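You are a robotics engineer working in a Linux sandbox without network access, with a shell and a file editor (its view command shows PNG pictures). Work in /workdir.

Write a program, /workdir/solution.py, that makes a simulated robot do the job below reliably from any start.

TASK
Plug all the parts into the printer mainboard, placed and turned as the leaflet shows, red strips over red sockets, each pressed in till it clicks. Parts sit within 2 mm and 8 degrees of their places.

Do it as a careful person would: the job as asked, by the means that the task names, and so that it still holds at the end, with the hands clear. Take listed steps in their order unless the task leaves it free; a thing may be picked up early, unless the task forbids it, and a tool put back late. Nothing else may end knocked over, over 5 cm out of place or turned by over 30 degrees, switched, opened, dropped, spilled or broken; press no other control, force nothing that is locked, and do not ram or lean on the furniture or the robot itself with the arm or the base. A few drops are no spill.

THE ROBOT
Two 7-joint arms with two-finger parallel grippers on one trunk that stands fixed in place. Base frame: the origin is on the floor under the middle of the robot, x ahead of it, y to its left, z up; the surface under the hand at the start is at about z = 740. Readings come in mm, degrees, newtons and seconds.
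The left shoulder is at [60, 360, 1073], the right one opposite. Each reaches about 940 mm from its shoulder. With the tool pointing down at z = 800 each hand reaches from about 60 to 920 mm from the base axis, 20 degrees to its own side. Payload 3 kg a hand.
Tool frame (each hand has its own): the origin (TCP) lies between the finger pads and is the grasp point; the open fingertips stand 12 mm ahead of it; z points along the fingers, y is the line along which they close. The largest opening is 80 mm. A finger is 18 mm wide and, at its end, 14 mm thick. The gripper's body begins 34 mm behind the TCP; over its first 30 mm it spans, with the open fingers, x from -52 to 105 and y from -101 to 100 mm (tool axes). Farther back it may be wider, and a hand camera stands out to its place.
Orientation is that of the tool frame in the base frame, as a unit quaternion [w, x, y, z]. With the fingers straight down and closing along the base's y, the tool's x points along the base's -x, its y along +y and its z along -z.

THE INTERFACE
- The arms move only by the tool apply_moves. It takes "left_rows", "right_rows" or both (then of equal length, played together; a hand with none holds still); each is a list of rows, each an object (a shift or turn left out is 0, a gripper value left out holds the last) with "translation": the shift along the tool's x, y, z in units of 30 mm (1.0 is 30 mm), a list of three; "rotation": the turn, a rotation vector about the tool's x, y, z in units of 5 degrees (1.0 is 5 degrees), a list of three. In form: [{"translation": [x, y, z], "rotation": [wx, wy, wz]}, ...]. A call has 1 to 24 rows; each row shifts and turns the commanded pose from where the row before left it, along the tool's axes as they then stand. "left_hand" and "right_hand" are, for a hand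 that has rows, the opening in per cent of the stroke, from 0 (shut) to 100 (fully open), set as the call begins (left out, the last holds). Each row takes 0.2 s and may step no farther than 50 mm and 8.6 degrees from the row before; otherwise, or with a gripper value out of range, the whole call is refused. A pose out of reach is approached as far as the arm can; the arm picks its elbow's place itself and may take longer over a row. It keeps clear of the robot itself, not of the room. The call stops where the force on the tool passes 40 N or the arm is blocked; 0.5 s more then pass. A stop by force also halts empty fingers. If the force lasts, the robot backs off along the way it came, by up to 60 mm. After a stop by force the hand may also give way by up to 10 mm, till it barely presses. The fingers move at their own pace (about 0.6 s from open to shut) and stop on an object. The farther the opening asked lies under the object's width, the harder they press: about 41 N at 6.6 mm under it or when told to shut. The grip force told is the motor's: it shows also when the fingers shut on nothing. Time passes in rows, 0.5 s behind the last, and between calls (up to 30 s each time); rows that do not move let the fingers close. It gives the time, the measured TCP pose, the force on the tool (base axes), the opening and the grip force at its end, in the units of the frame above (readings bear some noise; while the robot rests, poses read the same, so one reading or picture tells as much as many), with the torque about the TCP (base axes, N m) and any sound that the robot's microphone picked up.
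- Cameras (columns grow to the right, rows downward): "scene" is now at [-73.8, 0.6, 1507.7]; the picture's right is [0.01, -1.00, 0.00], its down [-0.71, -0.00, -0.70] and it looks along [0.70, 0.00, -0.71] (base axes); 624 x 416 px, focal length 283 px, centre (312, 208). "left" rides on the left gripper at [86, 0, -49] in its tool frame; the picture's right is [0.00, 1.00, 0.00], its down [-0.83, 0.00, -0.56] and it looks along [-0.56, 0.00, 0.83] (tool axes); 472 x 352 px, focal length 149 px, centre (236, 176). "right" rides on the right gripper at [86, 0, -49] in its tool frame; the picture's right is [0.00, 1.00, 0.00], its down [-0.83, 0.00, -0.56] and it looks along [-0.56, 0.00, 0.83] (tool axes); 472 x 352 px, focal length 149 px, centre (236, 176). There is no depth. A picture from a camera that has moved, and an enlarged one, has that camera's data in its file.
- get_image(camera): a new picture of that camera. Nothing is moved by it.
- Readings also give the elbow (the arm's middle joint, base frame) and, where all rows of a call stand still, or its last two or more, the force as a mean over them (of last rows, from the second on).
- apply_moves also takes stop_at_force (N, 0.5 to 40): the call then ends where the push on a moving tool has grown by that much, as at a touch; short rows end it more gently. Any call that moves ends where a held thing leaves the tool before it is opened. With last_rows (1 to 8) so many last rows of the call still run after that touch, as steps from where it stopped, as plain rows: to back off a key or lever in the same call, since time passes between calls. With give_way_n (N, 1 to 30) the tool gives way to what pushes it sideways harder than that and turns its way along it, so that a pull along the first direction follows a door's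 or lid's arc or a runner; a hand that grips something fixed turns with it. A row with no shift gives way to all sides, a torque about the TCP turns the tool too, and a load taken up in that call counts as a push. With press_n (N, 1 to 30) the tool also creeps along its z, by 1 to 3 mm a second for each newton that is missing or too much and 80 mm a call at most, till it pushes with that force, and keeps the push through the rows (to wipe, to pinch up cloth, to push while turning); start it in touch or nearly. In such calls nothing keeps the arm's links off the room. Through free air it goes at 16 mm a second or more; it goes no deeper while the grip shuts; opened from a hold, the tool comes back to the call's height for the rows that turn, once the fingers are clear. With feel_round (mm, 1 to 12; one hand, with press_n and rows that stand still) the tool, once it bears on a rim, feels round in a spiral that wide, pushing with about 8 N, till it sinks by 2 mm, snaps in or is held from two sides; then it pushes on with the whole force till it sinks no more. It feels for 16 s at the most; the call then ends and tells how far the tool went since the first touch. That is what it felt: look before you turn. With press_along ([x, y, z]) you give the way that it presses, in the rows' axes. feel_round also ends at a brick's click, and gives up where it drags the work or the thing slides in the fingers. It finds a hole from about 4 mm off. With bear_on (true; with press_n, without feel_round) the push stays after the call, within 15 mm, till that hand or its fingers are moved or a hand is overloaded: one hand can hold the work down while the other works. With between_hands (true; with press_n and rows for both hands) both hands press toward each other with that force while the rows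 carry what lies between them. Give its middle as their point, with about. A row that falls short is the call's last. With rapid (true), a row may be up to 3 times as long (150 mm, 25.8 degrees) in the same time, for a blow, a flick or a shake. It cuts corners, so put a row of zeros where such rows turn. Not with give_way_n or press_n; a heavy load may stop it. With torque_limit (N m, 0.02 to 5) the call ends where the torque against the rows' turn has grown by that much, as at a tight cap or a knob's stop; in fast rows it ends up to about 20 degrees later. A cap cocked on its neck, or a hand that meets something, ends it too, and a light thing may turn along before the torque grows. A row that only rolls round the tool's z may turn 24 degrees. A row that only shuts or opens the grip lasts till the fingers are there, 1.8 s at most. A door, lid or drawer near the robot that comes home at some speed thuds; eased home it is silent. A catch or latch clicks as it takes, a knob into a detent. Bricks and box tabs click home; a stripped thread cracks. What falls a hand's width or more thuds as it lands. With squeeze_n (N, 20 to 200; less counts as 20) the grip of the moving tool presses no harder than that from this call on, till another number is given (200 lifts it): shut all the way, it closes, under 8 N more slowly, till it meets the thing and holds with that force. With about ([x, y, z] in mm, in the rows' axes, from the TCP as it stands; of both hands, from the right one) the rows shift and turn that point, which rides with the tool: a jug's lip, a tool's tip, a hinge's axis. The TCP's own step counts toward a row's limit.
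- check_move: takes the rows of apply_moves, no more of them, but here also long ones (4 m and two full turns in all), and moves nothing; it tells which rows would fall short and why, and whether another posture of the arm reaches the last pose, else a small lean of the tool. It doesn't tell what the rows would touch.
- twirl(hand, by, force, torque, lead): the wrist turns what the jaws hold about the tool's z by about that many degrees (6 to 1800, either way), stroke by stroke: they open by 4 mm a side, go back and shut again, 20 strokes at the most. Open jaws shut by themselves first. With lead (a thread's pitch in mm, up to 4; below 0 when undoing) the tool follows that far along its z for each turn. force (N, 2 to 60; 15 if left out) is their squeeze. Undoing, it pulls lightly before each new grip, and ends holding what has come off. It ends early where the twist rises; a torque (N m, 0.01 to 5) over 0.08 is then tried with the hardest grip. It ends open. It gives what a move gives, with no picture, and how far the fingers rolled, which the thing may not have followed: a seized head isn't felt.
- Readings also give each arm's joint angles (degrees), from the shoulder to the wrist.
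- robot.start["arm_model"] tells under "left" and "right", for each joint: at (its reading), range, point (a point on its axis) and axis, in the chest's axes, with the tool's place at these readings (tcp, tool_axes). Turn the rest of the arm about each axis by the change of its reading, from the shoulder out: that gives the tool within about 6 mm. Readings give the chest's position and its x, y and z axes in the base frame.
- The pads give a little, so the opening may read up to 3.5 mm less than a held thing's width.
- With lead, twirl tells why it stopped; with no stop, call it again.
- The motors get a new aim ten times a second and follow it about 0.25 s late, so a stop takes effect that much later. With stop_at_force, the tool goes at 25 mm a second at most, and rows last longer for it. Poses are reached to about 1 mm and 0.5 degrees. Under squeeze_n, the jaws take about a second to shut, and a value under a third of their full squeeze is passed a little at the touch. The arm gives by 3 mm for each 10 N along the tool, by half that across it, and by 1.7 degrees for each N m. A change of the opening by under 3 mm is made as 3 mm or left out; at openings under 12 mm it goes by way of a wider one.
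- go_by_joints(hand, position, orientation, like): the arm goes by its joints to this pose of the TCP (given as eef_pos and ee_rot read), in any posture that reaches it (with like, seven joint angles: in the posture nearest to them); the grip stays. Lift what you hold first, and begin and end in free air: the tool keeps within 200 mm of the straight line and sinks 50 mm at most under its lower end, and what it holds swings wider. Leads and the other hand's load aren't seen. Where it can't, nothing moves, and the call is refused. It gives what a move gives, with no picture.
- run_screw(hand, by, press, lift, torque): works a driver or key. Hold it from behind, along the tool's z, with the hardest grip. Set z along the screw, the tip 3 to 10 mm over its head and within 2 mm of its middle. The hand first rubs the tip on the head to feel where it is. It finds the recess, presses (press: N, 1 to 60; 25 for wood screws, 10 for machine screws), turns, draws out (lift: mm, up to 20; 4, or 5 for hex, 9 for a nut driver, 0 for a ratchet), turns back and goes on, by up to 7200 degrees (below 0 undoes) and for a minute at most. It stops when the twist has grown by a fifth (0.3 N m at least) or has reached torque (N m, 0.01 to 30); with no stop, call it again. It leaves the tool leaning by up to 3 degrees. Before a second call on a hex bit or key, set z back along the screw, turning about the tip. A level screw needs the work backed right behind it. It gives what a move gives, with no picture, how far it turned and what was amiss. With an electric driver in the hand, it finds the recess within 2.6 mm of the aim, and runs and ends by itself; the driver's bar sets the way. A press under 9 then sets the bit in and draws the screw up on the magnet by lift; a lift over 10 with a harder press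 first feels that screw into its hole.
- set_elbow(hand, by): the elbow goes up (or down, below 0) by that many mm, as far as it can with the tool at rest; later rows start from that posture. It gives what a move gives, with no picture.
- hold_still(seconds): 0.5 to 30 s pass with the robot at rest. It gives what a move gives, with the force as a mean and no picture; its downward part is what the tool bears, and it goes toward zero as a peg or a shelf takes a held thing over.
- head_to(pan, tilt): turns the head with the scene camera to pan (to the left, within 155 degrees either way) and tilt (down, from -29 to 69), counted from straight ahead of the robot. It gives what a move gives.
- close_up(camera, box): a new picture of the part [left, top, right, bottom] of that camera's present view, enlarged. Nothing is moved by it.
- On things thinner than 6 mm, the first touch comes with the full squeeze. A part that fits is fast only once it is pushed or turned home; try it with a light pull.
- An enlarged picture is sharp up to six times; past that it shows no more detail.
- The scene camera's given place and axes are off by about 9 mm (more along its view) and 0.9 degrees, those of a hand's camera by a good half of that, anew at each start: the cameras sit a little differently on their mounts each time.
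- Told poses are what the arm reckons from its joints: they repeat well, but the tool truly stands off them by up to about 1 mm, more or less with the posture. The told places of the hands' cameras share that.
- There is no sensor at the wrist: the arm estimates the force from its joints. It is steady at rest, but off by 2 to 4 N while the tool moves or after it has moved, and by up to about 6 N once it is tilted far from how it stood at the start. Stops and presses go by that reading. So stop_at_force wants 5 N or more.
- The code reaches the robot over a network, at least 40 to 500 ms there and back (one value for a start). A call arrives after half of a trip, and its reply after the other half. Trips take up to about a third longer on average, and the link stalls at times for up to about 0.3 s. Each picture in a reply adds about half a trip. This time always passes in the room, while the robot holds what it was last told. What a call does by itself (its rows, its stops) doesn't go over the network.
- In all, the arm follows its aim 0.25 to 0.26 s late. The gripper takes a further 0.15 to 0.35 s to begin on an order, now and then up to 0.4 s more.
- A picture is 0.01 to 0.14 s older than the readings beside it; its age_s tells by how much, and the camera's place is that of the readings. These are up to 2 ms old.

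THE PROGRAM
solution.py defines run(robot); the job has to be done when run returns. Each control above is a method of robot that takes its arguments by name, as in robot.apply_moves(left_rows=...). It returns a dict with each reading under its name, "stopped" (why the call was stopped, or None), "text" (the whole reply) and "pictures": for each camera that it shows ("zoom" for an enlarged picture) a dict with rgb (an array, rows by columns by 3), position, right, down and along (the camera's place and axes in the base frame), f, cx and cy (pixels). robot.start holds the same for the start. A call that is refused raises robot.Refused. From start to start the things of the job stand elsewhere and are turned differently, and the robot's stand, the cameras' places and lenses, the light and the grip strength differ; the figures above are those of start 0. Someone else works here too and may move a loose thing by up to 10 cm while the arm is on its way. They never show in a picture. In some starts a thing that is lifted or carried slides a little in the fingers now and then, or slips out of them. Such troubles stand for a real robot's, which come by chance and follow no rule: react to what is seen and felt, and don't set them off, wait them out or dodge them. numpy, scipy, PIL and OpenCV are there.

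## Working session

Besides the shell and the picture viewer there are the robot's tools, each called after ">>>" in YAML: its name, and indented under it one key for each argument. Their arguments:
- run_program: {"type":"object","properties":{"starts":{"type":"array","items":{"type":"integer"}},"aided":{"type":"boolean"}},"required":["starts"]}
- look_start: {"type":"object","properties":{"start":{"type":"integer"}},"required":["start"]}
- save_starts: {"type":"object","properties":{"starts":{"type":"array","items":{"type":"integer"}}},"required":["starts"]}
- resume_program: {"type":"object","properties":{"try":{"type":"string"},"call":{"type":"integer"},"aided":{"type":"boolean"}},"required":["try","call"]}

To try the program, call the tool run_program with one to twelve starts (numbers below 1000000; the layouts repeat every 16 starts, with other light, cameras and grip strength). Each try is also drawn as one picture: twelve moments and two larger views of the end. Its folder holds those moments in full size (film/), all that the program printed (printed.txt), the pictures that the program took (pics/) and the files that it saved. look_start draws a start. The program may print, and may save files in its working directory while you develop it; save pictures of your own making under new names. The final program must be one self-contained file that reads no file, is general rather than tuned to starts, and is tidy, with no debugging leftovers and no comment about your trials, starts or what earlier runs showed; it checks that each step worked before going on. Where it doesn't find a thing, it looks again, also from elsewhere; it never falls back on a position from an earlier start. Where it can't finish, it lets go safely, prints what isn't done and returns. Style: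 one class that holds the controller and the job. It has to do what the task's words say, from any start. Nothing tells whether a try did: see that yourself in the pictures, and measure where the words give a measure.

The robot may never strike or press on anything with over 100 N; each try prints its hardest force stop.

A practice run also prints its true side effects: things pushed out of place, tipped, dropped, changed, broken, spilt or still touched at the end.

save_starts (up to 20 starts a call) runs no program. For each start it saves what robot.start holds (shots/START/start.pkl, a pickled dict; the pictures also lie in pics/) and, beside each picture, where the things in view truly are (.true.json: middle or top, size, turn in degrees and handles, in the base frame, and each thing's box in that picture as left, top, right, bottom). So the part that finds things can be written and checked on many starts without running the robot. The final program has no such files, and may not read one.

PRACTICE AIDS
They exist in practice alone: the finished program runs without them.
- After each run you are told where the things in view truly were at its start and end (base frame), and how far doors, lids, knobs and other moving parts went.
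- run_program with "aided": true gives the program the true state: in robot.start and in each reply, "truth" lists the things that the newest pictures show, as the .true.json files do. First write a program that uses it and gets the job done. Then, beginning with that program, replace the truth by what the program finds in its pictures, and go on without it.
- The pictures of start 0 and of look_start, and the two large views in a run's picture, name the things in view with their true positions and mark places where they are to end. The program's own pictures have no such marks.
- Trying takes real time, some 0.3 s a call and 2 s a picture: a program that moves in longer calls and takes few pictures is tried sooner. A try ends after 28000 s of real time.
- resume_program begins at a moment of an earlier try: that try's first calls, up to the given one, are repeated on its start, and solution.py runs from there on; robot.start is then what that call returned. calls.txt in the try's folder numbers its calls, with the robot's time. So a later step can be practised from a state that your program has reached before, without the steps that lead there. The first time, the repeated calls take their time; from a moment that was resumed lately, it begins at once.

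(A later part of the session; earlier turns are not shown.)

```bash
cd /workdir && cat dev/f_job.py
```

```text
from e_plan import *
# ---------------------------------------------------------------- the robot and its job

HOVER = 40.0
SPOT_COLOURS = ("blue", "orange", "green", "yellow", "red")


class Assembly:
    """Finds the board and the parts, and plugs them in with both arms."""

    def __init__(self, robot):
        self.robot = robot
        self.now = robot.start
        self.aim = {hand: self.tool(hand) for hand in HANDS}
        self.mount = {hand: MOUNT for hand in HANDS}
        self.held = {hand: None for hand in HANDS}
        self.fixtures = {}
        self.loose = []
        self.seated = {}

    # ------------------------------------------------------------ moving

    def tool(self, hand):
        w, x, y, z = self.now[f"{hand}_ee_rot"]
        return pose(self.now[f"{hand}_eef_pos"], Rotation.from_quat([x, y, z, w]).as_matrix())

    def opening(self, hand):
        return self.now[f"{hand}_grip_width"]

    def play(self, paths, openings=None, **options):
        """Leads the hands through their poses, one to a row; tells whether that ran to its end."""
        count = max(map(len, paths.values()))
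        for first in range(0, count, 24):
            arguments = {f"{hand}_hand": float(np.clip(width / 0.8, 0, 100)) for hand, width in (openings or {}).items()}
            for hand, path in paths.items():
                rows = arguments[f"{hand}_rows"] = []
                for k in range(first, min(first + 24, count)):
                    goal = path[min(k, len(path) - 1)]
                    step, self.aim[hand] = inverse(self.aim[hand]) @ goal, goal
                    rows.append({"translation": list(step[:3, 3] / 30), "rotation": list(rotvec(step) / 5)})
            self.now = self.robot.apply_moves(**arguments, **options)
            for hand in paths:
                distance, angle = apart(self.aim[hand], self.tool(hand))
                if self.now["stopped"] or "press_n" in options or (first + 24 >= count and (distance > 8 or angle > 4)):
                    self.aim[hand] = self.tool(hand)
            if self.now["stopped"]:
                return False
        return True

    def move(self, hand, goal, step=45.0, **options):
        return self.play({hand: line(self.aim[hand], goal, step) + [goal]}, **options)

    def hone(self, hand, goal, tolerance=0.3):
        """Corrects the aim till the tool reads the goal."""
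        for _ in range(3):
            distance, angle = apart(self.tool(hand), goal)
            if distance < tolerance and angle < 2 * tolerance:
                break
            self.move(hand, goal @ inverse(self.tool(hand)) @ self.aim[hand], 10.0)

    def grip(self, hand, width, **options):
        """Opens or shuts the fingers, and waits till they stand."""
        self.play({hand: [self.aim[hand]] * 3}, {hand: width}, **options)
        for _ in range(4):
            before = self.opening(hand)
            self.play({hand: [self.aim[hand]]})
            if abs(self.opening(hand) - before) < 0.4:
                break

    def things(self):
        return list(self.fixtures.values()) + self.loose + list(self.seated.values())

    def obstacles(self, near=None, but=None):
        """Points on all that stands on the table: dense ones round a place, sparse ones elsewhere."""
        points = np.vstack([np.empty((0, 3))] + [
            apply(thing.pose, thing.kind.cloud[::1 if thing.kind.name in self.fixtures else 3])
            for thing in self.things() if thing is not but])
        sparse = (np.arange(len(points)) % 23 == 0) | ((points[:, 2] > TABLE + 50) & (np.arange(len(points)) % 3 == 0))
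        if near is None:
            return points[sparse & (points[:, 2] > TABLE + 8)]
        distance = norm((points - near)[:, :2])
        return points[(points[:, 2] > TABLE + 3) & ((distance < 42) | (sparse & (distance < 220)))]

    def route(self, hand, goal):
        """A way to the goal over and past all things, on which the wrist turns the way that it can."""
        start, points = self.aim[hand], self.obstacles()
        load = 20.0 if self.held[hand] else 0.0
        boxes = gripper_boxes(0, 80, load)
        roll = posture(hand, goal)[0] - posture(hand, start)[0]
        for height, back in ((0, 0), (70, 0), (100, 0), (100, 50), (140, 100), (200, 170)):
            up, over = (shift(x=-back, z=max(TABLE + height + load - T[2, 3], 0)) @ T for T in (start, goal))
            across = line(up, over, roll=roll)
            if all(headroom(T, boxes, points, 12) > 10 for T in [up] + line(up, over, 20.0, roll)):
                break
        rise, sink = (line(A, B) if apart(A, B)[0] > 0.1 else [] for A, B in ((start, up), (over, goal)))
        return rise + across + sink + [goal]

    def travel(self, openings=None, **goals):
        if not self.play({hand: self.route(hand, goal) for hand, goal in goals.items()}, openings):
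            raise RuntimeError(f"a move was stopped: {self.now['stopped']}")
        for hand, goal in goals.items():
            if apart(self.tool(hand), goal)[0] > 8:
                raise RuntimeError(f"the {hand} arm fell short")

    def parking(self, hand):
        return pose((400, 470 * SIDE[hand], TABLE + 170)) @ turn(z=30 * SIDE[hand]) @ DOWN

    def bring(self, hand, goal, opening=None):
        """Takes one hand to the goal, with the other one out of its way."""
        other = OTHER[hand]
        if apart(self.aim[other], self.parking(other))[0] > 20:
            self.travel(**{other: self.parking(other)})
        self.travel(None if opening is None else {hand: opening}, **{hand: goal})

    # ------------------------------------------------------------ looking

    def look(self, hand, point=None, size=60.0):
        """A picture of a hand's camera, enlarged to show that many mm round the point."""
        left, top, right, bottom = 0, 0, 472, 352
        if point is not None:
            x, y, depth = apply(inverse(self.tool(hand) @ self.mount[hand]), point)
            focal = self.robot.start["pictures"][hand]["f"]
            half = np.array([236, 176]) * np.clip(focal * size / max(depth, 1) / 352, 1 / 6, 1)
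            middle = np.clip(np.array([236, 176]) + focal * np.array([x, y]) / max(depth, 1), half, [472, 352] - half)
            (left, top), (right, bottom) = middle - half, middle + half
        picture = self.robot.close_up(camera=hand, box=[float(v) for v in (left, top, right, bottom)])["pictures"]["zoom"]
        tool = pose(self.tool(hand)[:3, 3], (told_camera(picture) @ inverse(MOUNT))[:3, :3])
        view = make_view(picture, tool @ self.mount[hand])
        view.tool, view.fingers = tool, (make_shape(finger_solids(self.opening(hand))), tool)
        return view

    def covers(self, views, near, but=None):
        """The shapes that may hide something near a point in these views."""
        reach = {thing.kind.name: 170 for thing in self.fixtures.values()}
        return [(thing.kind.shape, thing.pose) for thing in self.things() if thing is not but
                and norm(thing.pose[:3, 3] - near) < reach.get(thing.kind.name, 50)] + [view.fingers for view in views[-1:]]

    def viewpoint(self, hand, point, distance, slant, yaw):
        """A free pose, as near as may be to the one asked, from which the camera looks at the point."""
        points, boxes, options = self.obstacles(), gripper_boxes(0, 80), []
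        azimuth = heading(point - shoulder(hand))
        for farther, flatter, turned in itertools.product((1, 1.3, 1.7), (0, 12, 24, 36), (0, -20, 20, -40, 40)):
            T = turn(z=azimuth + yaw + turned) @ turn(y=34 - slant - flatter) @ DOWN
            camera = T @ self.mount[hand]
            T[:3, 3] = point - distance * farther * camera[:3, 2] - camera[:3, 3]
            options.append((60 * (farther - 1) + flatter + 0.4 * abs(turned), T))
        for _, T in sorted(options, key=lambda option: option[0]):
            if slack(hand, T) > 3 and headroom(T, boxes, points, 12) > 10:
                return T
        raise RuntimeError("a place can't be seen from near by")

    def nearer_hand(self, point):
        return "left" if point[1] > 20 else "right"

    def calibrate_on_fingers(self, hand):
        """Finds where the camera sits on the hand, from the picture of the hand's own fingers."""
        view = self.look(hand, apply(self.tool(hand), (0, 0, 0)), 125.0)
        shape, tool = view.fingers
        steps = np.arange(-18, 19, 3.0)
        poses = np.array([tool @ shift(*step) for step in itertools.product(steps, steps, steps)])
        scores = colour_scores(shape, poses, [view], 1.0)
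        found = []
        for _ in range(6):
            T = poses[np.argmax(scores)]
            scores[norm(poses[:, :3, 3] - T[:3, 3]) < 5] = -np.inf
            found.append(fit(shape, T, [view], (5, 5, 3, 3, 2, 2, 1, 1), prior=(T, [30, 30, 30, 0.3, 0.1, 0.3])))
        T, score = max(found, key=lambda entry: entry[1])
        self.mount[hand] = inverse(T) @ view.camera
        debug("fingers", hand, score, (inverse(tool) @ T)[:3, 3], rotvec(inverse(tool) @ T))
        return score > 0.35

    def calibrate_on_board(self, hand):
        """Turns the camera's mount about the fingers till the board is seen level."""
        board = self.fixtures[BOARD.name]
        self.bring(hand, self.viewpoint(hand, board.pose[:3, 3], 190, 25, 0), 80)
        view = self.look(hand, board.pose[:3, 3], 210.0)
        T = search_standing(BOARD, [view], board.pose[:3, 3], 20, heading(board.pose[:, 0]) + np.array([0]))[0]
        T, score = max((fit_standing(BOARD, T @ shift(x, y), [view], (4, 4, 3, 2, 2, 1, 1), [view.fingers], play=5.0)
                        for x, y in ((0, 0), (4, 0), (-4, 0), (0, 4), (0, -4))), key=lambda entry: entry[1])
        level = turn(*view.tool[:3, :3].T @ np.degrees(np.cross(T[:3, 2], [0, 0, 1])))
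        self.mount[hand] = level @ self.mount[hand]
        board.pose = view.tool @ level @ inverse(view.tool) @ T
        debug("board", hand, score, board.pose[:3, 3], rotvec(board.pose), rotvec(level))
        return score > 0.4

    def overview(self):
        """Finds the board, the leaflet and the trays roughly, from high up."""
        self.travel({hand: 50 for hand in HANDS}, **{
            hand: pose((480, 150 * SIDE[hand] + 30, TABLE + 290)) @ DOWN for hand in HANDS})
        for hand in HANDS:
            self.calibrate_on_fingers(hand)
        self.travel({hand: 80 for hand in HANDS}, **{
            hand: pose((540, 150 * SIDE[hand] + 30, TABLE + 330)) @ turn(y=-12) @ DOWN for hand in HANDS})
        views = [self.look(hand, (680, 30 + 100 * SIDE[hand], TABLE), 640.0) for hand in HANDS]
        yaws = np.arange(-130, -49, 10)
        T = search_standing(BOARD, views, (650, 30), 400, yaws)[0]
        self.fixtures[BOARD.name] = Record(kind=BOARD, pose=T)
        for kind, offset, reach in ((LEAFLET, (0, 190), 200), (DRIVER_TRAY, (240, 0), 120), (FUSE_TRAY, (-240, 0), 120)):
            found = search_standing(kind, views, apply(T, (*offset, 0)), reach, yaws)[0]
            self.fixtures[kind.name] = Record(kind=kind, pose=found)
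        for thing in self.fixtures.values():
            debug("rough", thing.kind.name, thing.pose[:3, 3], heading(thing.pose[:, 0]))

    def refit(self, thing, views):
        kind, T = thing.kind, thing.pose
        T = climb(kind.whole, T, views, [4, 4, 0, 0, 0, 2], 1.5)[0]
        T, score = max((fit_standing(kind, T @ shift(x, y), views, (3, 3, 2, 2, 1), play=0.7)
                        for x, y in ((0, 0), (4, 0), (-4, 0), (0, 4), (0, -4))), key=lambda entry: entry[1])
        thing.pose = T
        debug("refit", kind.name, score, T[:3, 3], heading(T[:, 0]))
        return score

    def scan(self):
        """Pictures of the table from above, piece by piece."""
        middle, views = self.fixtures[BOARD.name].pose[:3, 3], []
        for hand, x, y in (("right", -130, 0), ("right", 110, 0), ("right", 130, -300), ("right", -130, -300),
                           ("left", -130, 300), ("left", 130, 300)):
            point = middle + [x, y, 0]
            self.bring(hand, self.viewpoint(hand, point, 300, 16, -heading(point - shoulder(hand))), 80)
            views.append(self.look(hand, point, 380.0))
        return views

    def inspect(self, spot):
        """Looks closely at a patch of colour, from two sides, and tells which part lies there and how."""
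        hand, spots, views = self.nearer_hand(spot.point), [], []
        point = spot.point
        for yaw in (-35, 35) if posture(hand, self.aim[hand])[0] + 45 * SIDE[hand] > 0 else (35, -35):
            self.bring(hand, self.viewpoint(hand, point, 135, 34, yaw), 80)
            views.append(self.look(hand, point, 66.0))
            seen = colour_spots(views[-1], spot.colour, self.things())
            if seen:
                spots.append(max(seen, key=lambda s: s.area / (1 + (norm(s.point - point) / 12) ** 2)))
                point = crossing(spots)
        if not spots:
            return None
        others, found = self.covers(views, point), []
        for kind in self.wanted():
            if spot.colour in kind.shape.colours:
                guesses = search(kind.shape, spot.colour, point, views, 4)
                guesses += [thing.pose @ shift(*at) @ turn(z=yaw) for thing in self.fixtures.values() for yaw in (0, 180)
                            for own, at in thing.kind.holders if own is kind and norm(apply(thing.pose, at) - point) < 22]
                found.append(recognise(kind, guesses, views, others))
        debug("inspect", spot.colour, spot.point, round(spot.area), [(f.kind.name, round(f.edges, 2), round(f.colours)) for f in found])
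        best = max(found, key=lambda part: part.merit, default=None)
        if best and best.edges > 0.4 and best.colours > 0:
            debug("  ->", best.kind.name, apply(best.pose, best.kind.middle), np.degrees(np.arccos(best.pose[2, 2])))
            shot("inspect", best.kind.shape, best.pose, views, others)
            return best

    def wanted(self):
        """The kinds of part of which not all are found."""
        known = [part.kind for part in self.loose + list(self.seated.values())]
        return [kind for kind in KINDS if sum(k is kind for k in known) < sum(k is kind for k, _ in STEPS)]

    def survey(self):
        views = self.scan()
        for thing in self.fixtures.values():
            if thing.kind is not BOARD:
                self.refit(thing, views)
        spots = [spot for view in views for colour in SPOT_COLOURS for spot in colour_spots(view, colour, self.things())
                 if min(norm((spot.point - shoulder(hand))[:2]) for hand in HANDS) < 930]
        debug("spots", len(spots))
        while self.wanted():
            colours = [kind.colour for kind in self.wanted()]
            spots = [spot for spot in spots if spot.colour in colours and not any(
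                norm(np.cross(apply(part.pose, part.kind.middle) - spot.view.camera[:3, 3], spot.ray)) < 15
                for part in self.loose)]
            if not spots:
                break
            spot = min(spots, key=lambda s: norm(s.point - self.aim[self.nearer_hand(s.point)][:3, 3])
                       + 1000 * (s.area < 70) + 600 * (s.colour == "red") + 2000 * (self.nearer_hand(s.point) == "right"))
            spots = [s for s in spots if s.colour != spot.colour or norm(s.point - spot.point) > 10]
            part = self.inspect(spot)
            if part:
                self.loose.append(part)

    # ------------------------------------------------------------ planning

    def reach(self, hand, T):
        """The arm's slack at a grasp and on its way in; a hand doesn't go far over to the other's side."""
        return min(slack(hand, T), slack(hand, T @ shift(z=-HOVER)), 260 + SIDE[hand] * T[1, 3])

    def seat(self, step, way=0):
        return self.fixtures[BOARD.name].pose @ shift(*STEPS[step][1]) @ turn(z=way)

    def best_seat(self, hand, kind, grip, steps):
        """Which of the steps a hand with this grip does best, which way round, and with how much slack."""
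        options = [(min(self.reach(hand, self.seat(step, way) @ grip), 20), -step, way)
                   for step in steps for way in ((0, 180) if kind.two_way else (0,))]
        spare, step, way = max(options)
        return spare, -step, way

    def ways_to_plug(self, part, steps, points):
        """The ways to get a part from where it lies into the board, with one hand or passed to the other."""
        kind, plans = part.kind, []
        tops = top_grips(kind, kind.tips)
        for grip, direct in [(grip, True) for grip in tops] + [(grip, False) for grip in side_grips(kind)]:
            T = part.pose @ grip
            hands = [hand for hand in HANDS if T[2, 2] < -0.72 and self.reach(hand, T) > -10]
            grasp = make_grasp(part, grip, points) if hands else None
            if grasp is None:
                continue
            T, held = part.pose @ grasp.tool, inverse(grasp.tool)
            for hand, top in itertools.product(hands, [None] if direct else tops):
                spare, step, way = self.best_seat(hand if direct else OTHER[hand], kind, grasp.tool if direct else top, steps)
                spare = min(spare, self.reach(hand, T))
                if spare > 0 and not direct:
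                    spare = min(spare, handover_pose(hand, held, top)[1])
                if spare > 0:
                    merit = grasp.merit + 5 * direct + min(spare, 15) / 10 + 8 * (-T[2, 2] - 1)
                    plans.append(Record(part=part, hand=hand, grasp=grasp, top=top, step=step, way=way, merit=merit))
        return plans

    # ------------------------------------------------------------ handling

    def approach(self, hand, goal):
        """The last of the way to a grasp, slowly and by feel; gives how far short it had to stop."""
        near = goal @ shift(z=-min(apart(self.aim[hand], goal)[0], 22))
        self.move(hand, near, 20.0)
        self.hone(hand, near)
        goal = goal @ inverse(self.tool(hand)) @ self.aim[hand]
        last = goal @ shift(z=-4)
        if self.play({hand: line(self.aim[hand], last, 4.0) + line(last, goal, 1.3) + [goal]}, stop_at_force=7):
            return 0.0
        debug("touch", self.now["stopped"], (inverse(goal) @ self.tool(hand))[:3, 3])
        return -(inverse(goal) @ self.tool(hand))[2, 3]

    def look_again(self, hand, part, spread):
        """Fits a part anew from where the hand stands; tells whether it is still about where it was."""
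        middle = apply(part.pose, part.kind.middle)
        view = self.look(hand, middle, 50.0)
        others = self.covers([view], middle, part) + [
            (make_shape(finger_solids(self.opening(h))), part.pose @ inverse(held.pose))
            for h, held in self.held.items() if held and h != hand]
        T = climb(part.kind.shape, part.pose, [view], [spread] * 3 + [0] * 3, 0.4)[0]
        found = max((rate(part.kind, guess, [view], (3, 2, 2, 1, 1), others, (part.pose, [spread] * 3 + [1] * 3))
                     for guess in (part.pose, T)), key=lambda entry: entry.merit)
        debug("again", part.kind.name, found.edges, found.colours, (inverse(part.pose) @ found.pose)[:3, 3], rotvec(inverse(part.pose) @ found.pose))
        shot("again", part.kind.shape, found.pose, [view], others)
        part.pose = found.pose
        return found.edges > 0.35

    def look_in_hand(self, hand):
        """Fits the held part anew; gives the picture that was taken."""
        held = self.held[hand]
        kind = held.kind
        view = self.look(hand, apply(self.tool(hand) @ held.pose, kind.middle), 50.0)
        T = view.tool @ held.pose
        found = rate(kind, T, [view], (4, 3, 2, 2, 1, 1), [view.fingers], (T, [3] * 3 + [4] * 3))
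        debug("in hand", hand, kind.name, found.edges, found.colours, self.opening(hand), (inverse(T) @ found.pose)[:3, 3], rotvec(inverse(T) @ found.pose))
        shot("in hand", kind.shape, found.pose, [view], [view.fingers])
        held.pose = inverse(view.tool) @ found.pose
        return view

    def pick(self, hand, part, grasp):
        self.bring(hand, part.pose @ grasp.tool @ shift(z=-HOVER), grasp.opening)
        if not self.look_again(hand, part, 1.5):
            raise RuntimeError(f"the {part.kind.name} isn't where it was")
        self.approach(hand, part.pose @ grasp.tool)
        self.grip(hand, 0)
        debug("gripped", self.opening(hand), grasp.width, self.now[f"{hand}_grasp_force"], self.now[f"{hand}_wrist_force"])
        self.held[hand] = Record(kind=part.kind, pose=inverse(self.tool(hand)) @ part.pose)
        self.loose = [other for other in self.loose if other is not part]
        clear = self.aim[hand] @ shift(z=-15)
        self.play({hand: line(self.aim[hand], clear, 6.0) + line(clear, clear @ shift(z=15 - HOVER), 20.0) + [clear @ shift(z=15 - HOVER)]})
        self.look_in_hand(hand)

    def pass_on(self, giver, top):
        """The other hand takes the part by its top."""
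        taker, held = OTHER[giver], self.held[giver]
        T = handover_pose(giver, held.pose, top)[0]
        self.travel(**{giver: T})
        self.look_in_hand(giver)
        part = Record(kind=held.kind, pose=self.tool(giver) @ held.pose)
        half = self.opening(giver) / 2
        fingers = point_cloud([("", box(18.8, (half, half + 14.4), (-25, TIP)) * [1, side, 1]) for side in (-1, 1)], 1.0)
        grasp = make_grasp(part, top, apply(self.tool(giver), fingers))
        if grasp is None:
            raise RuntimeError(f"the {held.kind.name} sits too deep in the fingers to be passed on")
        debug("pass", grasp.opening, grasp.short, grasp.merit)
        self.travel({taker: grasp.opening}, **{taker: part.pose @ grasp.tool @ shift(z=-HOVER)})
        if not self.look_again(taker, part, 1.5):
            raise RuntimeError(f"the {held.kind.name} isn't seen in the {giver} hand")
        self.approach(taker, part.pose @ grasp.tool)
        self.grip(taker, 0)
        debug("taken", self.opening(taker), grasp.width, self.now[f"{taker}_wrist_force"], self.now[f"{giver}_wrist_force"])
        self.grip(giver, 2 * half + 10)
        self.held = {giver: None, taker: Record(kind=held.kind, pose=inverse(self.tool(taker)) @ part.pose)}
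        self.play({hand: line(self.aim[hand], self.aim[hand] @ shift(z=-40), 15.0) for hand in HANDS})

    def plug(self, hand, step, way):
        held, board = self.held[hand], self.fixtures[BOARD.name]
        kind = held.kind

        def target(height):
            return self.seat(step, way) @ shift(z=height) @ inverse(held.pose)

        self.bring(hand, target(kind.pins + 14))
        for height in (3.0, 2.0):
            near = self.look_in_hand(hand)
            wide = self.look(hand, self.seat(step)[:3, 3], 130.0)
            others = [wide.fingers, (kind.shape, wide.tool @ held.pose)] + [(p.kind.shape, p.pose) for p in self.seated.values()]
            before = board.pose
            board.pose, score = fit_standing(BOARD, board.pose, [near, wide], (3, 2, 2, 1, 1), others, play=1.0)
            debug("board", score, (inverse(before) @ board.pose)[:3, 3], rotvec(inverse(before) @ board.pose))
            self.move(hand, target(kind.pins + height), 5.0)
            self.hone(hand, target(kind.pins + height), 0.2)
        goal = self.aim[hand]
        for k in range(int(kind.pins + 2 + 14)):
            goal = shift(z=-1) @ goal
            self.play({hand: [goal] * 2})
            off = inverse(self.seat(step, way)) @ self.tool(hand) @ held.pose
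            force = self.now[f"{hand}_wrist_force"]
            sound = [l for l in self.now["text"].split("\n") if "sound" in l or "click" in l or "heard" in l]
            debug(k, off[:3, 3], rotvec(off), force, self.now["stopped"], sound, [k for k in self.now if "sound" in k])
            if self.now["stopped"] or sound or abs(force[2]) > 33:
                break
        self.look_in_hand(hand)
        self.move(hand, self.tool(hand))
        self.grip(hand, max(self.opening(hand) + 7, 12))
        self.held[hand] = None
        self.move(hand, self.aim[hand] @ shift(z=-HOVER), 15.0)
        part = Record(kind=kind, pose=self.seat(step, way))
        self.look_again(hand, part, 1.5)
        self.seated[step] = part

    def do_step(self, kind):
        steps = [k for k, (own, _) in enumerate(STEPS) if own is kind and k not in self.seated]
        plans = [plan for part in self.loose if part.kind is kind for plan in
                 self.ways_to_plug(part, steps, self.obstacles(apply(part.pose, kind.middle), part))]
        if not plans:
            return debug("no plan", kind.name)
        plan = max(plans, key=lambda plan: plan.merit)
        debug("PLAN", kind.name, plan.part.pose[:3, 3], plan.hand, "direct" if plan.top is None else "pass", plan.step, plan.merit, plan.grasp.opening, plan.grasp.short, plan.grasp.tool[:3, 3], plan.grasp.tool[:3, 2])
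        self.pick(plan.hand, plan.part, plan.grasp)
        if plan.top is not None:
            self.pass_on(plan.hand, plan.top)
        self.plug(plan.hand if plan.top is None else OTHER[plan.hand], plan.step, plan.way)

    def run(self):
        self.overview()
        for hand in HANDS:
            self.calibrate_on_board(hand)
        self.survey()


def run(robot):
    Assembly(robot).run()
```

>>> run_program:
  starts: [1,12]

```text
start 1: the program ran to its end; ended at 480 s after 364 calls; force stops 2, the hardest at 58 N; side effects: none; picture: runs/010_start1/film.png
truly, at the start (base frame, mm): printer mainboard middle [600.0, 50.0, 752.0], turned -90.0 degrees; stepper driver middle [721.0, 103.0, 747.0], turned 90.0 degrees; stepper driver middle [663.0, -190.0, 757.0], turned 90.0 degrees; stepper driver middle [486.0, -58.0, 747.0], turned 129.0 degrees; stepper driver middle [712.0, -37.0, 747.0], turned 125.0 degrees; stepper driver middle [587.0, -190.0, 757.0], turned -90.0 degrees; wireless module middle [652.0, -365.0, 747.0], turned 40.0 degrees; heater relay middle [759.0, 357.0, 748.0], turned -156.0 degrees; memory card middle [585.0, 228.0, 760.0], turned -90.0 degrees; terminal block middle [735.0, 172.0, 746.0], turned -101.0 degrees; terminal block middle [721.0, 439.0, 746.0], turned -87.0 degrees; blade fuse middle [487.0, 158.0, 742.0], turned 174.0 degrees; blade fuse middle [465.0, 477.0, 742.0], turned 3.0 degrees; driver tray middle [625.0, -190.0, 746.0], turned -90.0 degrees; fuse tray middle [625.0, 290.0, 748.0], turned -90.0 degrees; leaflet middle [886.0, 72.0, 873.0], turned -84.0 degrees
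truly, at the end (base frame, mm): printer mainboard middle [603.0, 53.0, 752.0], turned -90.0 degrees; stepper driver middle [721.0, 103.0, 747.0], turned 90.0 degrees; stepper driver middle [638.0, 95.0, 767.0], turned -90.0 degrees; stepper driver middle [486.0, -58.0, 747.0], turned 129.0 degrees; stepper driver middle [637.0, 37.0, 766.0], turned -91.0 degrees; stepper driver middle [637.0, 66.0, 766.0], turned -90.0 degrees; wireless module middle [652.0, -365.0, 747.0], turned 40.0 degrees; heater relay middle [759.0, 357.0, 748.0], turned -156.0 degrees; memory card middle [559.0, 23.0, 768.0], turned -90.0 degrees; terminal block middle [735.0, 172.0, 746.0], turned -101.0 degrees; terminal block middle [638.0, 128.0, 766.0], turned -91.0 degrees; blade fuse middle [564.0, 128.0, 764.0], turned 90.0 degrees; blade fuse middle [465.0, 477.0, 742.0], turned 3.0 degrees; driver tray middle [625.0, -190.0, 746.0], turned -90.0 degrees; fuse tray middle [625.0, 290.0, 748.0], turned -90.0 degrees; leaflet middle [886.0, 72.0, 873.0], turned -84.0 degrees

start 12: the program ran to its end; ended at 279 s after 199 calls; force stops 0; side effects: none; picture: runs/010_start12/film.png
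truly, at the start (base frame, mm): printer mainboard middle [619.0, 164.0, 752.0], turned -91.0 degrees; stepper driver middle [873.0, -82.0, 747.0], turned 163.0 degrees; stepper driver middle [713.0, -90.0, 757.0], turned 90.0 degrees; stepper driver middle [490.0, 10.0, 747.0], turned -151.0 degrees; stepper driver middle [822.0, -152.0, 747.0], turned 73.0 degrees; stepper driver middle [637.0, -90.0, 757.0], turned -90.0 degrees; wireless module middle [560.0, -64.0, 747.0], turned -148.0 degrees; heater relay middle [522.0, 485.0, 748.0], turned -142.0 degrees; memory card middle [635.0, 328.0, 760.0], turned -90.0 degrees; terminal block middle [538.0, 376.0, 746.0], turned 64.0 degrees; terminal block middle [565.0, 499.0, 746.0], turned -89.0 degrees; blade fuse middle [677.0, 421.0, 756.0], turned -90.0 degrees; blade fuse middle [748.0, 295.0, 751.0], turned -136.0 degrees; driver tray middle [675.0, -90.0, 746.0], turned -90.0 degrees; fuse tray middle [675.0, 390.0, 748.0], turned -90.0 degrees; leaflet middle [910.0, 169.0, 873.0], turned -99.0 degrees
truly, at the end (base frame, mm): printer mainboard middle [620.0, 166.0, 752.0], turned -91.0 degrees; stepper driver middle [653.0, 121.0, 766.0], turned -91.0 degrees; stepper driver middle [654.0, 150.0, 766.0], turned -91.0 degrees; stepper driver middle [822.0, -152.0, 747.0], turned 73.0 degrees; stepper driver middle [653.0, 92.0, 766.0], turned -91.0 degrees; wireless module middle [593.0, 99.0, 761.0], turned -91.0 degrees; heater relay middle [522.0, 485.0, 748.0], turned -142.0 degrees; memory card middle [635.0, 328.0, 760.0], turned -90.0 degrees; terminal block middle [538.0, 376.0, 746.0], turned 64.0 degrees; terminal block middle [565.0, 499.0, 746.0], turned -89.0 degrees; fuse tray middle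 [675.0, 390.0, 748.0], turned -90.0 degrees; leaflet middle [910.0, 169.0, 873.0], turned -99.0 degrees
                 ~~~~~~~~~~~~^^^
  File "solution.py", line 1269, in do_step
    self.pick(plan.hand, plan.part, plan.grasp)
    ~~~~~~~~~^^^^^^^^^^^^^^^^^^^^^^^^^^^^^^^^^^
  File "solution.py", line 1190, in pick
    self.bring(hand, part.pose @ grasp.tool @ shift(z=-HOVER), grasp.opening)
    ~~~~~~~~~~^^^^^^^^^^^^^^^^^^^^^^^^^^^^^^^^^^^^^^^^^^^^^^^^^^^^^^^^^^^^^^^
  File "solution.py", line 947, in bring
    self.travel(None if opening is None else {hand: opening}, **{hand: goal})
    ~~~~~~~~~~~^^^^^^^^^^^^^^^^^^^^^^^^^^^^^^^^^^^^^^^^^^^^^^^^^^^^^^^^^^^^^^
  File "solution.py", line 937, in travel
    raise RuntimeError(f"the {hand} arm fell short")
RuntimeError: the left arm fell short
```

```bash
cd /workdir && cut -c1-200 runs/010_start1/debug.txt | head -150
```

```text
[1 0] PLAN stepper driver [ 586.76 -189.69  751.87] left direct 1 16.50 22.00 0 [ 0.   0.  17.4] [ 0.  0. -1.]
[4 6] again stepper driver 0.76 229.59 [ 0.4   0.52 -0.35] [ 0.27 -0.07 -0.76]
[11 18] gripped 13.20 14.00 30.50 [-1.2, -0.4, 1.8]
[13 21] in hand left stepper driver 0.78 195.70 13.20 [-0.31  0.39  0.58] [-0.28 -0.01 -0.04]
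[15 24] in hand left stepper driver 0.70 176.73 13.20 [-0.   -0.05  0.05] [-0.05 -0.27 -0.22]
[16 24] board 0.72 [-1.01  0.56  0.13] [ 0.23 -0.03 -1.38]
[20 29] in hand left stepper driver 0.69 187.23 13.20 [ 0.05  0.04 -0.07] [ 0.07  0.15 -0.13]
[21 29] board 0.68 [0.17 0.13 0.08] [ 0.03 -0.04  0.03]
[26 35] 0 [-0.04  0.12  7.04] [ 0.2   0.19 -0.03] [-1.4, -0.6, 1.0] None [] []
[27 36] 1 [ 0.26 -0.08  5.84] [ 0.2   0.19 -0.03] [-1.3, -0.7, 1.2] None [] []
[28 38] 2 [0.05 0.41 4.84] [ 0.2   0.19 -0.03] [-1.1, -1.0, 1.3] None [] []
[29 39] 3 [0.25 0.11 3.74] [ 0.2   0.19 -0.03] [-0.8, -1.4, 1.6] None [] []
[30 40] 4 [-0.22 -0.18  3.04] [0.28 0.11 0.13] [-1.0, -1.9, 1.4] None [] []
[31 41] 5 [-0.34 -0.11  1.94] [ 0.2   0.19 -0.03] [-0.2, -1.2, 1.1] None [] []
[32 42] 6 [-0.34 -0.21  1.14] [ 0.2   0.19 -0.03] [-0.3, -1.1, 2.1] None [] []
[33 43] 7 [-0.35 -0.11  1.14] [ 0.2   0.19 -0.03] [-0.3, -1.2, 4.0] None [] []
[34 44] 8 [-0.15  0.09  1.14] [ 0.2   0.19 -0.03] [-0.8, -1.1, 5.9] None [] []
[35 46] 9 [-0.05  0.19  1.04] [0.2  0.19 0.13] [-2.3, -0.2, 8.2] None [] []
[36 47] 10 [0.05 0.2  1.04] [0.2  0.19 0.13] [-3.3, 0.6, 10.4] None [] []
[37 48] 11 [0.05 0.2  1.04] [0.2  0.19 0.13] [-4.1, 1.1, 12.5] None [] []
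[38 49] 12 [0.05 0.2  1.04] [0.2  0.19 0.13] [-5.1, 1.5, 14.6] None [] []
[39 50] 13 [0.05 0.2  0.94] [0.2  0.19 0.21] [-5.9, 2.0, 16.7] None [] []
[40 51] 14 [0.02 0.22 0.94] [0.28 0.27 0.21] [-6.8, 2.4, 18.7] None [] []
[41 52] 15 [-0.    0.24  0.94] [0.36 0.36 0.21] [-7.8, 3.1, 20.8] None [] []
[42 53] 16 [ 0.2   0.09 -0.86] [0.2  0.03 0.13] [-13.9, 5.6, 36.4] None ['heard: snap'] []
[43 53] in hand left stepper driver 0.66 185.55 13.20 [-0.04 -0.02  0.71] [ 0.   -0.18  0.34]
[48 60] again stepper driver 0.81 222.51 [-0.03  0.2  -0.21] [ 0.13 -0.15  0.32]
[48 60] PLAN stepper driver [ 663.03 -189.66  751.07] right direct 0 16.27 22.00 0 [ 0.   0.  17.4] [-0.  0. -1.]
[51 68] again stepper driver 0.72 230.11 [-0.12 -0.12  0.09] [0.36 0.23 0.08]
[58 80] gripped 13.20 14.00 31.00 [-0.3, 0.5, -0.9]
[60 82] in hand right stepper driver 0.72 192.64 13.20 [0.03 0.53 0.56] [-0.36  0.35  0.05]
[63 90] in hand right stepper driver 0.56 200.34 13.20 [-0.22  0.05 -0.19] [ 0.25 -0.14 -0.09]
[64 90] board 0.68 [ 0.17 -0.32  0.04] [-0.11  0.05  1.52]
[69 96] in hand right stepper driver 0.46 146.13 13.20 [ 1.49 -0.16  2.12] [-0.53  6.11  0.74]
[70 96] board 0.69 [ 0.54  0.25 -0.19] [-0.03 -0.02 -0.02]
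[75 103] 0 [0.22 0.07 7.16] [ 0.03 -0.08 -0.23] [-1.1, -0.1, -1.2] None [] []
[76 104] 1 [0.42 0.27 6.26] [ 0.03 -0.08 -0.23] [0.6, 0.1, -0.4] None [] []
[77 105] 2 [0.29 0.29 5.05] [ 0.11  0.   -0.15] [0.8, 0.0, -1.6] None [] []
[78 106] 3 [0.51 0.26 4.25] [ 0.04 -0.07 -0.32] [0.3, -1.1, -0.6] None [] []
[79 107] 4 [0.62 0.36 3.75] [ 0.04 -0.07 -0.32] [-0.1, -1.7, -0.1] None [] []
[80 108] 5 [0.62 0.36 3.75] [ 0.04 -0.07 -0.32] [-0.6, -2.0, 1.1] None [] []
[81 109] 6 [0.62 0.36 3.65] [ 0.04 -0.07 -0.32] [-1.1, -2.6, 2.8] None [] []
[82 110] 7 [0.57 0.31 3.55] [ 0.2   0.09 -0.31] [1.2, -1.9, 4.0] None [] []
[83 112] 8 [0.61 0.36 3.15] [ 0.04 -0.07 -0.32] [-2.3, -3.2, 6.9] None [] []
[84 113] 9 [0.57 0.5  2.95] [ 0.2   0.09 -0.31] [-0.6, -3.0, 8.8] None [] []
[85 114] 10 [0.62 0.46 2.95] [ 0.04 -0.07 -0.32] [-4.2, -5.1, 11.6] None [] []
[86 115] 11 [0.59 0.48 2.85] [ 0.12  0.01 -0.31] [-2.2, -4.4, 12.7] None [] []
[87 116] 12 [0.6  0.58 2.75] [ 0.11  0.   -0.23] [-5.8, -6.8, 15.6] None [] []
[88 117] 13 [0.37 0.64 2.15] [ 0.37  0.08 -0.46] [-7.0, -11.7, 30.4] None [] []
[89 118] 14 [-0.18  2.    2.83] [ 0.11  0.33 -0.15] [-0.5, -1.4, 5.9] stopped in row 2 (right hand): the force on the tool passed its limit at 51 N (the readings are from after the stop); the commande
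[90 118] in hand right stepper driver 0.30 138.28 13.20 [0.47 0.51 0.95] [-0.22  1.36 -0.44]
[95 126] again stepper driver 0.57 248.86 [-0.95  1.92  1.07] [-0.22  0.47 -0.24]
[95 126] PLAN stepper driver [714.95 -41.35 747.95] right pass 2 10.29 28.40 0 [ 3.85 -0.   -7.06] [-0.96  0.    0.28]
[97 129] again stepper driver 0.72 134.27 [ 0.08 -0.38 -0.45] [-0.12  0.11  0.29]
[104 140] gripped 19.90 20.40 30.70 [1.3, 0.1, -1.1]
[106 142] in hand right stepper driver 0.49 40.24 19.90 [-0.15  0.36  0.67] [-0.29 -1.37 -0.14]
[108 145] in hand right stepper driver 0.55 -86.34 19.90 [-0.01 -0.    0.1 ] [ 0.06 -0.05  0.13]
[108 145] pass 22.00 0.08 10.00
[110 150] again stepper driver 0.63 220.05 [ 0.73  0.55 -0.9 ] [ 0.38  0.47 -0.42]
[117 161] taken 13.20 14.00 [-0.5, -2.1, 3.3] [1.0, 2.0, -2.1]
[123 173] in hand left stepper driver 0.73 185.60 13.20 [-0.02 -0.15  0.24] [-0.17  0.62 -0.4 ]
[124 173] board 0.69 [-2.2   2.04 -0.04] [ 0.22  0.02 -1.8 ]
[129 179] in hand left stepper driver 0.68 189.14 13.20 [-0.06  0.05  0.08] [ 0.2  -0.27  0.35]
[130 179] board 0.66 [0.03 0.01 0.24] [-0.05  0.01  0.03]
[135 185] 0 [0.06 0.33 6.65] [0.09 0.1  0.31] [-0.7, -1.1, 1.7] None [] []
[136 187] 1 [-0.04  0.43  6.05] [0.09 0.1  0.31] [-1.1, -0.7, 1.3] None [] []
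[137 188] 2 [-0.04  0.32  4.95] [0.09 0.1  0.31] [-1.0, -0.8, 1.7] None [] []
[138 189] 3 [0.06 0.22 3.85] [0.09 0.1  0.31] [-1.2, -0.8, 2.0] None [] []
[139 190] 4 [0.06 0.31 2.85] [0.09 0.1  0.31] [-0.7, -0.3, 2.5] None [] []
[140 191] 5 [0.07 0.11 1.55] [0.09 0.1  0.31] [-0.4, -0.6, 2.6] None [] []
[141 192] 6 [0.16 0.4  0.95] [0.09 0.1  0.31] [-0.7, -0.1, 3.3] None [] []
[142 193] 7 [0.26 0.41 0.85] [0.09 0.1  0.31] [-0.9, 0.2, 5.2] None [] []
[143 194] 8 [0.36 0.41 0.75] [0.09 0.1  0.31] [-1.8, 0.6, 7.4] None [] []
[144 196] 9 [0.46 0.41 0.75] [0.09 0.1  0.31] [-2.6, 1.0, 9.4] None [] []
[145 197] 10 [0.56 0.41 0.65] [0.09 0.1  0.39] [-3.6, 1.6, 11.4] None [] []
[146 198] 11 [0.56 0.41 0.65] [0.09 0.1  0.39] [-4.6, 2.3, 13.6] None [] []
[147 199] 12 [0.56 0.41 0.65] [0.09 0.1  0.39] [-5.5, 2.7, 15.5] None [] []
[148 200] 13 [ 0.29  0.08 -0.05] [0.01 0.02 0.39] [-5.8, 3.3, 15.4] None ['heard: snap'] []
[149 200] in hand left stepper driver 0.56 121.43 13.20 [ 0.18 -0.23 -0.01] [-0.35 -0.17 -0.71]
[154 206] again stepper driver 0.80 232.10 [-0.16  1.2  -0.02] [ 0.12 -0.36 -0.12]
[154 206] no plan wireless module
[154 206] PLAN terminal block [724.62 439.75 745.87] left pass 7 10.53 28.42 2.78 [ 0.    6.78 -3.4 ] [-0. -1.  0.]
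[156 210] again terminal block 0.81 269.00 [ 0.3   0.53 -0.73] [-0.18  0.08  0.25]
[163 221] gripped 19.70 20.42 30.90 [-0.7, -0.6, 2.2]
[165 223] in hand left terminal block 0.61 189.33 19.70 [ 0.1   0.47 -0.09] [-0.05  0.1  -0.08]
[167 227] in hand left terminal block 0.58 127.91 19.50 [ 0.04 -0.09  0.2 ] [-0.07 -0.01  0.01]
[167 227] pass 21.86 3.06 10.00
[169 233] again terminal block 0.66 182.89 [ 0.21  0.5  -0.68] [0.06 0.93 0.23]
[176 244] taken 12.20 13.86 [1.5, 1.4, -0.3] [-0.4, -3.0, 1.0]
[183 261] in hand right terminal block 0.66 215.92 12.20 [-0.2  -0.22 -0.  ] [ 0.07 -0.02  0.22]
[184 261] board 0.61 [0.86 1.06 0.19] [-0.29 -0.29  1.27]
[189 267] in hand right terminal block 0.67 203.74 12.20 [ 0.16 -0.06  0.07] [-0.17 -0.06  0.27]
[190 267] board 0.59 [-0.06 -0.03 -0.27] [0.04 0.09 0.04]
[195 273] 0 [ 0.3  -0.22  8.7 ] [ 0.01 -0.08 -0.26] [0.8, 1.0, -0.9] None [] []
[196 274] 1 [ 0.4  -0.02  7.7 ] [ 0.01 -0.08 -0.26] [0.5, 1.4, -0.4] None [] []
[197 276] 2 [0.19 0.08 6.7 ] [ 0.01 -0.08 -0.26] [1.4, 1.5, -0.5] None [] []
[198 277] 3 [ 0.49 -0.22  5.8 ] [ 0.01 -0.08 -0.26] [1.7, 1.3, -1.6] None [] []
[199 278] 4 [ 0.18 -0.22  4.6 ] [ 0.01 -0.08 -0.26] [1.3, 1.7, -0.4] None [] []
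[200 279] 5 [ 0.28 -0.22  3.7 ] [ 0.01 -0.08 -0.26] [-0.2, 2.1, -0.3] None [] []
[201 280] 6 [ 0.28 -0.02  2.8 ] [ 0.01 -0.08 -0.26] [1.2, 0.3, 0.6] None [] []
[202 281] 7 [ 0.27 -0.12  1.7 ] [ 0.01 -0.08 -0.26] [0.5, -0.2, -0.3] None [] []
[203 282] 8 [ 0.27 -0.02  1.2 ] [ 0.01 -0.08 -0.26] [0.1, 1.2, 1.2] None [] []
[204 284] 9 [0.17 0.08 1.2 ] [ 0.01 -0.08 -0.26] [0.0, 1.0, 2.7] None [] []
[205 285] 10 [-0.03  0.08  1.  ] [ 0.01 -0.08 -0.26] [-0.6, 0.7, 4.7] None [] []
[206 286] 11 [-0.13  0.18  1.  ] [ 0.01 -0.08 -0.26] [-1.7, -0.5, 6.6] None [] []
[207 287] 12 [-0.13  0.18  1.  ] [ 0.01 -0.08 -0.26] [-2.6, -1.4, 8.5] None [] []
[208 288] 13 [-0.13  0.18  0.9 ] [ 0.01 -0.08 -0.26] [-3.2, -2.0, 10.3] None [] []
[209 289] 14 [-0.13  0.18  0.9 ] [ 0.01 -0.08 -0.26] [-4.0, -2.7, 12.2] None [] []
[210 290] 15 [-0.13  0.18  0.9 ] [ 0.01 -0.08 -0.1 ] [-4.8, -3.4, 14.0] None [] []
[211 291] 16 [-0.13  0.18  0.8 ] [ 0.01 -0.08 -0.1 ] [-5.6, -4.1, 15.8] None [] []
[212 292] 17 [-0.13  0.28  0.7 ] [ 0.01 -0.08 -0.1 ] [-6.3, -4.8, 17.6] None [] []
[213 294] 18 [-0.03  0.38 -0.  ] [ 0.01 -0.08 -0.26] [-7.3, -4.8, 18.7] None ['heard: snap'] []
[214 294] in hand right terminal block 0.42 79.21 12.20 [-0.06 -0.    0.05] [ 0.01  0.01 -0.2 ]
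[219 300] again terminal block 0.66 216.48 [-0.38  0.12  0.1 ] [-0.09  0.33 -0.18]
[219 300] PLAN yellow fuse [485.91 155.84 742.24] right pass 9 7.58 26.70 7.01 [ -0.   -11.01  -3.9 ] [0. 1. 0.]
[221 302] again yellow fuse 0.63 170.23 [ 0.58  0.34 -0.83] [ 0.21 -1.17 -0.4 ]
[228 313] gripped 17.40 18.70 31.30 [1.8, 0.3, 0.2]
[230 316] in hand right yellow fuse 0.64 62.87 17.40 [ 0.17 -0.82 -1.1 ] [-0.1  -1.27  0.63]
[232 318] in hand right yellow fuse 0.54 20.05 17.40 [ 0.05 -0.05 -0.16] [0.06 0.24 0.02]
[232 318] pass 13.50 5.45 8.61
[234 322] again yellow fuse 0.58 71.93 [0.79 0.12 0.74] [ 0.15  0.13 -0.7 ]
[241 332] taken 4.60 5.50 [0.2, -2.2, 3.6] [0.9, 1.0, -3.0]
[247 345] in hand left yellow fuse 0.67 8.51 4.40 [-1.47 -0.01  0.83] [ 0.18  0.96 -0.55]
[248 345] board 0.64 [-0.26 -1.17  0.7 ] [-0.    0.03 -1.4 ]
[253 351] in hand left yellow fuse 0.62 11.47 4.40 [-0.51 -0.06  0.34] [-0.13  0.28  0.05]
[254 351] board 0.59 [-0.   -0.19 -0.16] [ 0.05 -0.02  0.02]
[259 357] 0 [-0.37  0.18  8.  ] [-0.14 -0.07 -0.31] [-0.2, -0.4, 1.4] None [] []
[260 358] 1 [-0.47  0.08  7.3 ] [-0.14 -0.07 -0.31] [-0.6, -0.4, 2.6] None [] []
[261 359] 2 [-0.47  0.08  6.9 ] [-0.14 -0.07 -0.31] [-1.0, -0.2, 4.2] None [] []
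[262 361] 3 [-0.17 -0.01  6.19] [-0.14 -0.07 -0.31] [-1.3, -0.2, 5.4] None [] []
[263 362] 4 [-0.17 -0.02  5.89] [-0.14 -0.07 -0.31] [-1.7, 0.2, 6.5] None [] []
[264 363] 5 [-0.28  0.28  5.39] [-0.14 -0.07 -0.31] [-2.5, 0.7, 8.3] None [] []
[265 364] 6 [-0.28  0.38  5.09] [-0.14 -0.07 -0.31] [-3.2, 1.2, 10.6] None [] []
[266 365] 7 [-0.18  0.38  5.09] [ 0.19 -0.07 -0.15] [-1.2, 1.5, 11.1] None [] []
[267 366] 8 [-0.18  0.38  4.99] [ 0.19 -0.07 -0.15] [-1.7, 2.0, 12.9] None [] []
[268 367] 9 [-0.18  0.38  4.99] [ 0.19 -0.07 -0.15] [-2.6, 2.5, 15.4] None [] []
[269 368] 10 [-0.42  0.7   3.8 ] [ 0.27  0.02 -0.14] [-2.8, 2.3, 15.3] None [] []
[270 370] 11 [-0.42  0.8   3.8 ] [ 0.27  0.02 -0.14] [-3.4, 2.7, 17.3] None [] []
[271 371] 12 [-0.1   0.23  0.2 ] [ 0.34  0.26 -0.31] [-1.1, -0.3, 2.2] stopped in row 2 (left hand): the force on the tool passed its limit at 58 N (the readings are from after the stop); the commande
[272 371] in hand left yellow fuse 0.60 13.40 4.40 [ 0.51 -0.25 -0.21] [-1.92 -0.07  0.26]
[277 376] again yellow fuse 0.58 83.38 [-0.65  0.71  0.24] [-0.03 -0.05 -0.21]
[277 376] PLAN blue fuse [627.25 321.96 752.5 ] left direct 10 15.58 13.50 0 [ 0.  0. 14.] [ 0.  0. -1.]
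[279 379] again blue fuse 0.58 82.84 [-0.31  0.04  0.86] [-0.88 -0.31 -0.02]
[286 390] gripped 4.40 5.50 31.00 [-0.7, -0.5, 2.2]
[288 392] in hand left blue fuse 0.64 15.30 4.40 [ 0.91 -0.   -0.24] [-0.5  -0.33 -0.89]
[290 395] in hand left blue fuse 0.69 13.60 4.40 [-0.44  0.09  0.33] [ 0.55 -0.09  0.69]
[291 395] board 0.67 [ 0.01  1.03 -0.12] [-0.    0.04 -0.31]
[296 401] in hand left blue fuse 0.68 14.42 4.40 [ 0.22  0.11 -0.22] [-0.01  0.25  0.63]
[297 401] board 0.62 [0.15 0.1  0.07] [0.03 0.11 0.07]
[302 408] 0 [ 0.04 -0.43  7.43] [ 0.06 -0.37  0.09] [-1.0, -0.8, 1.2] None [] []
```

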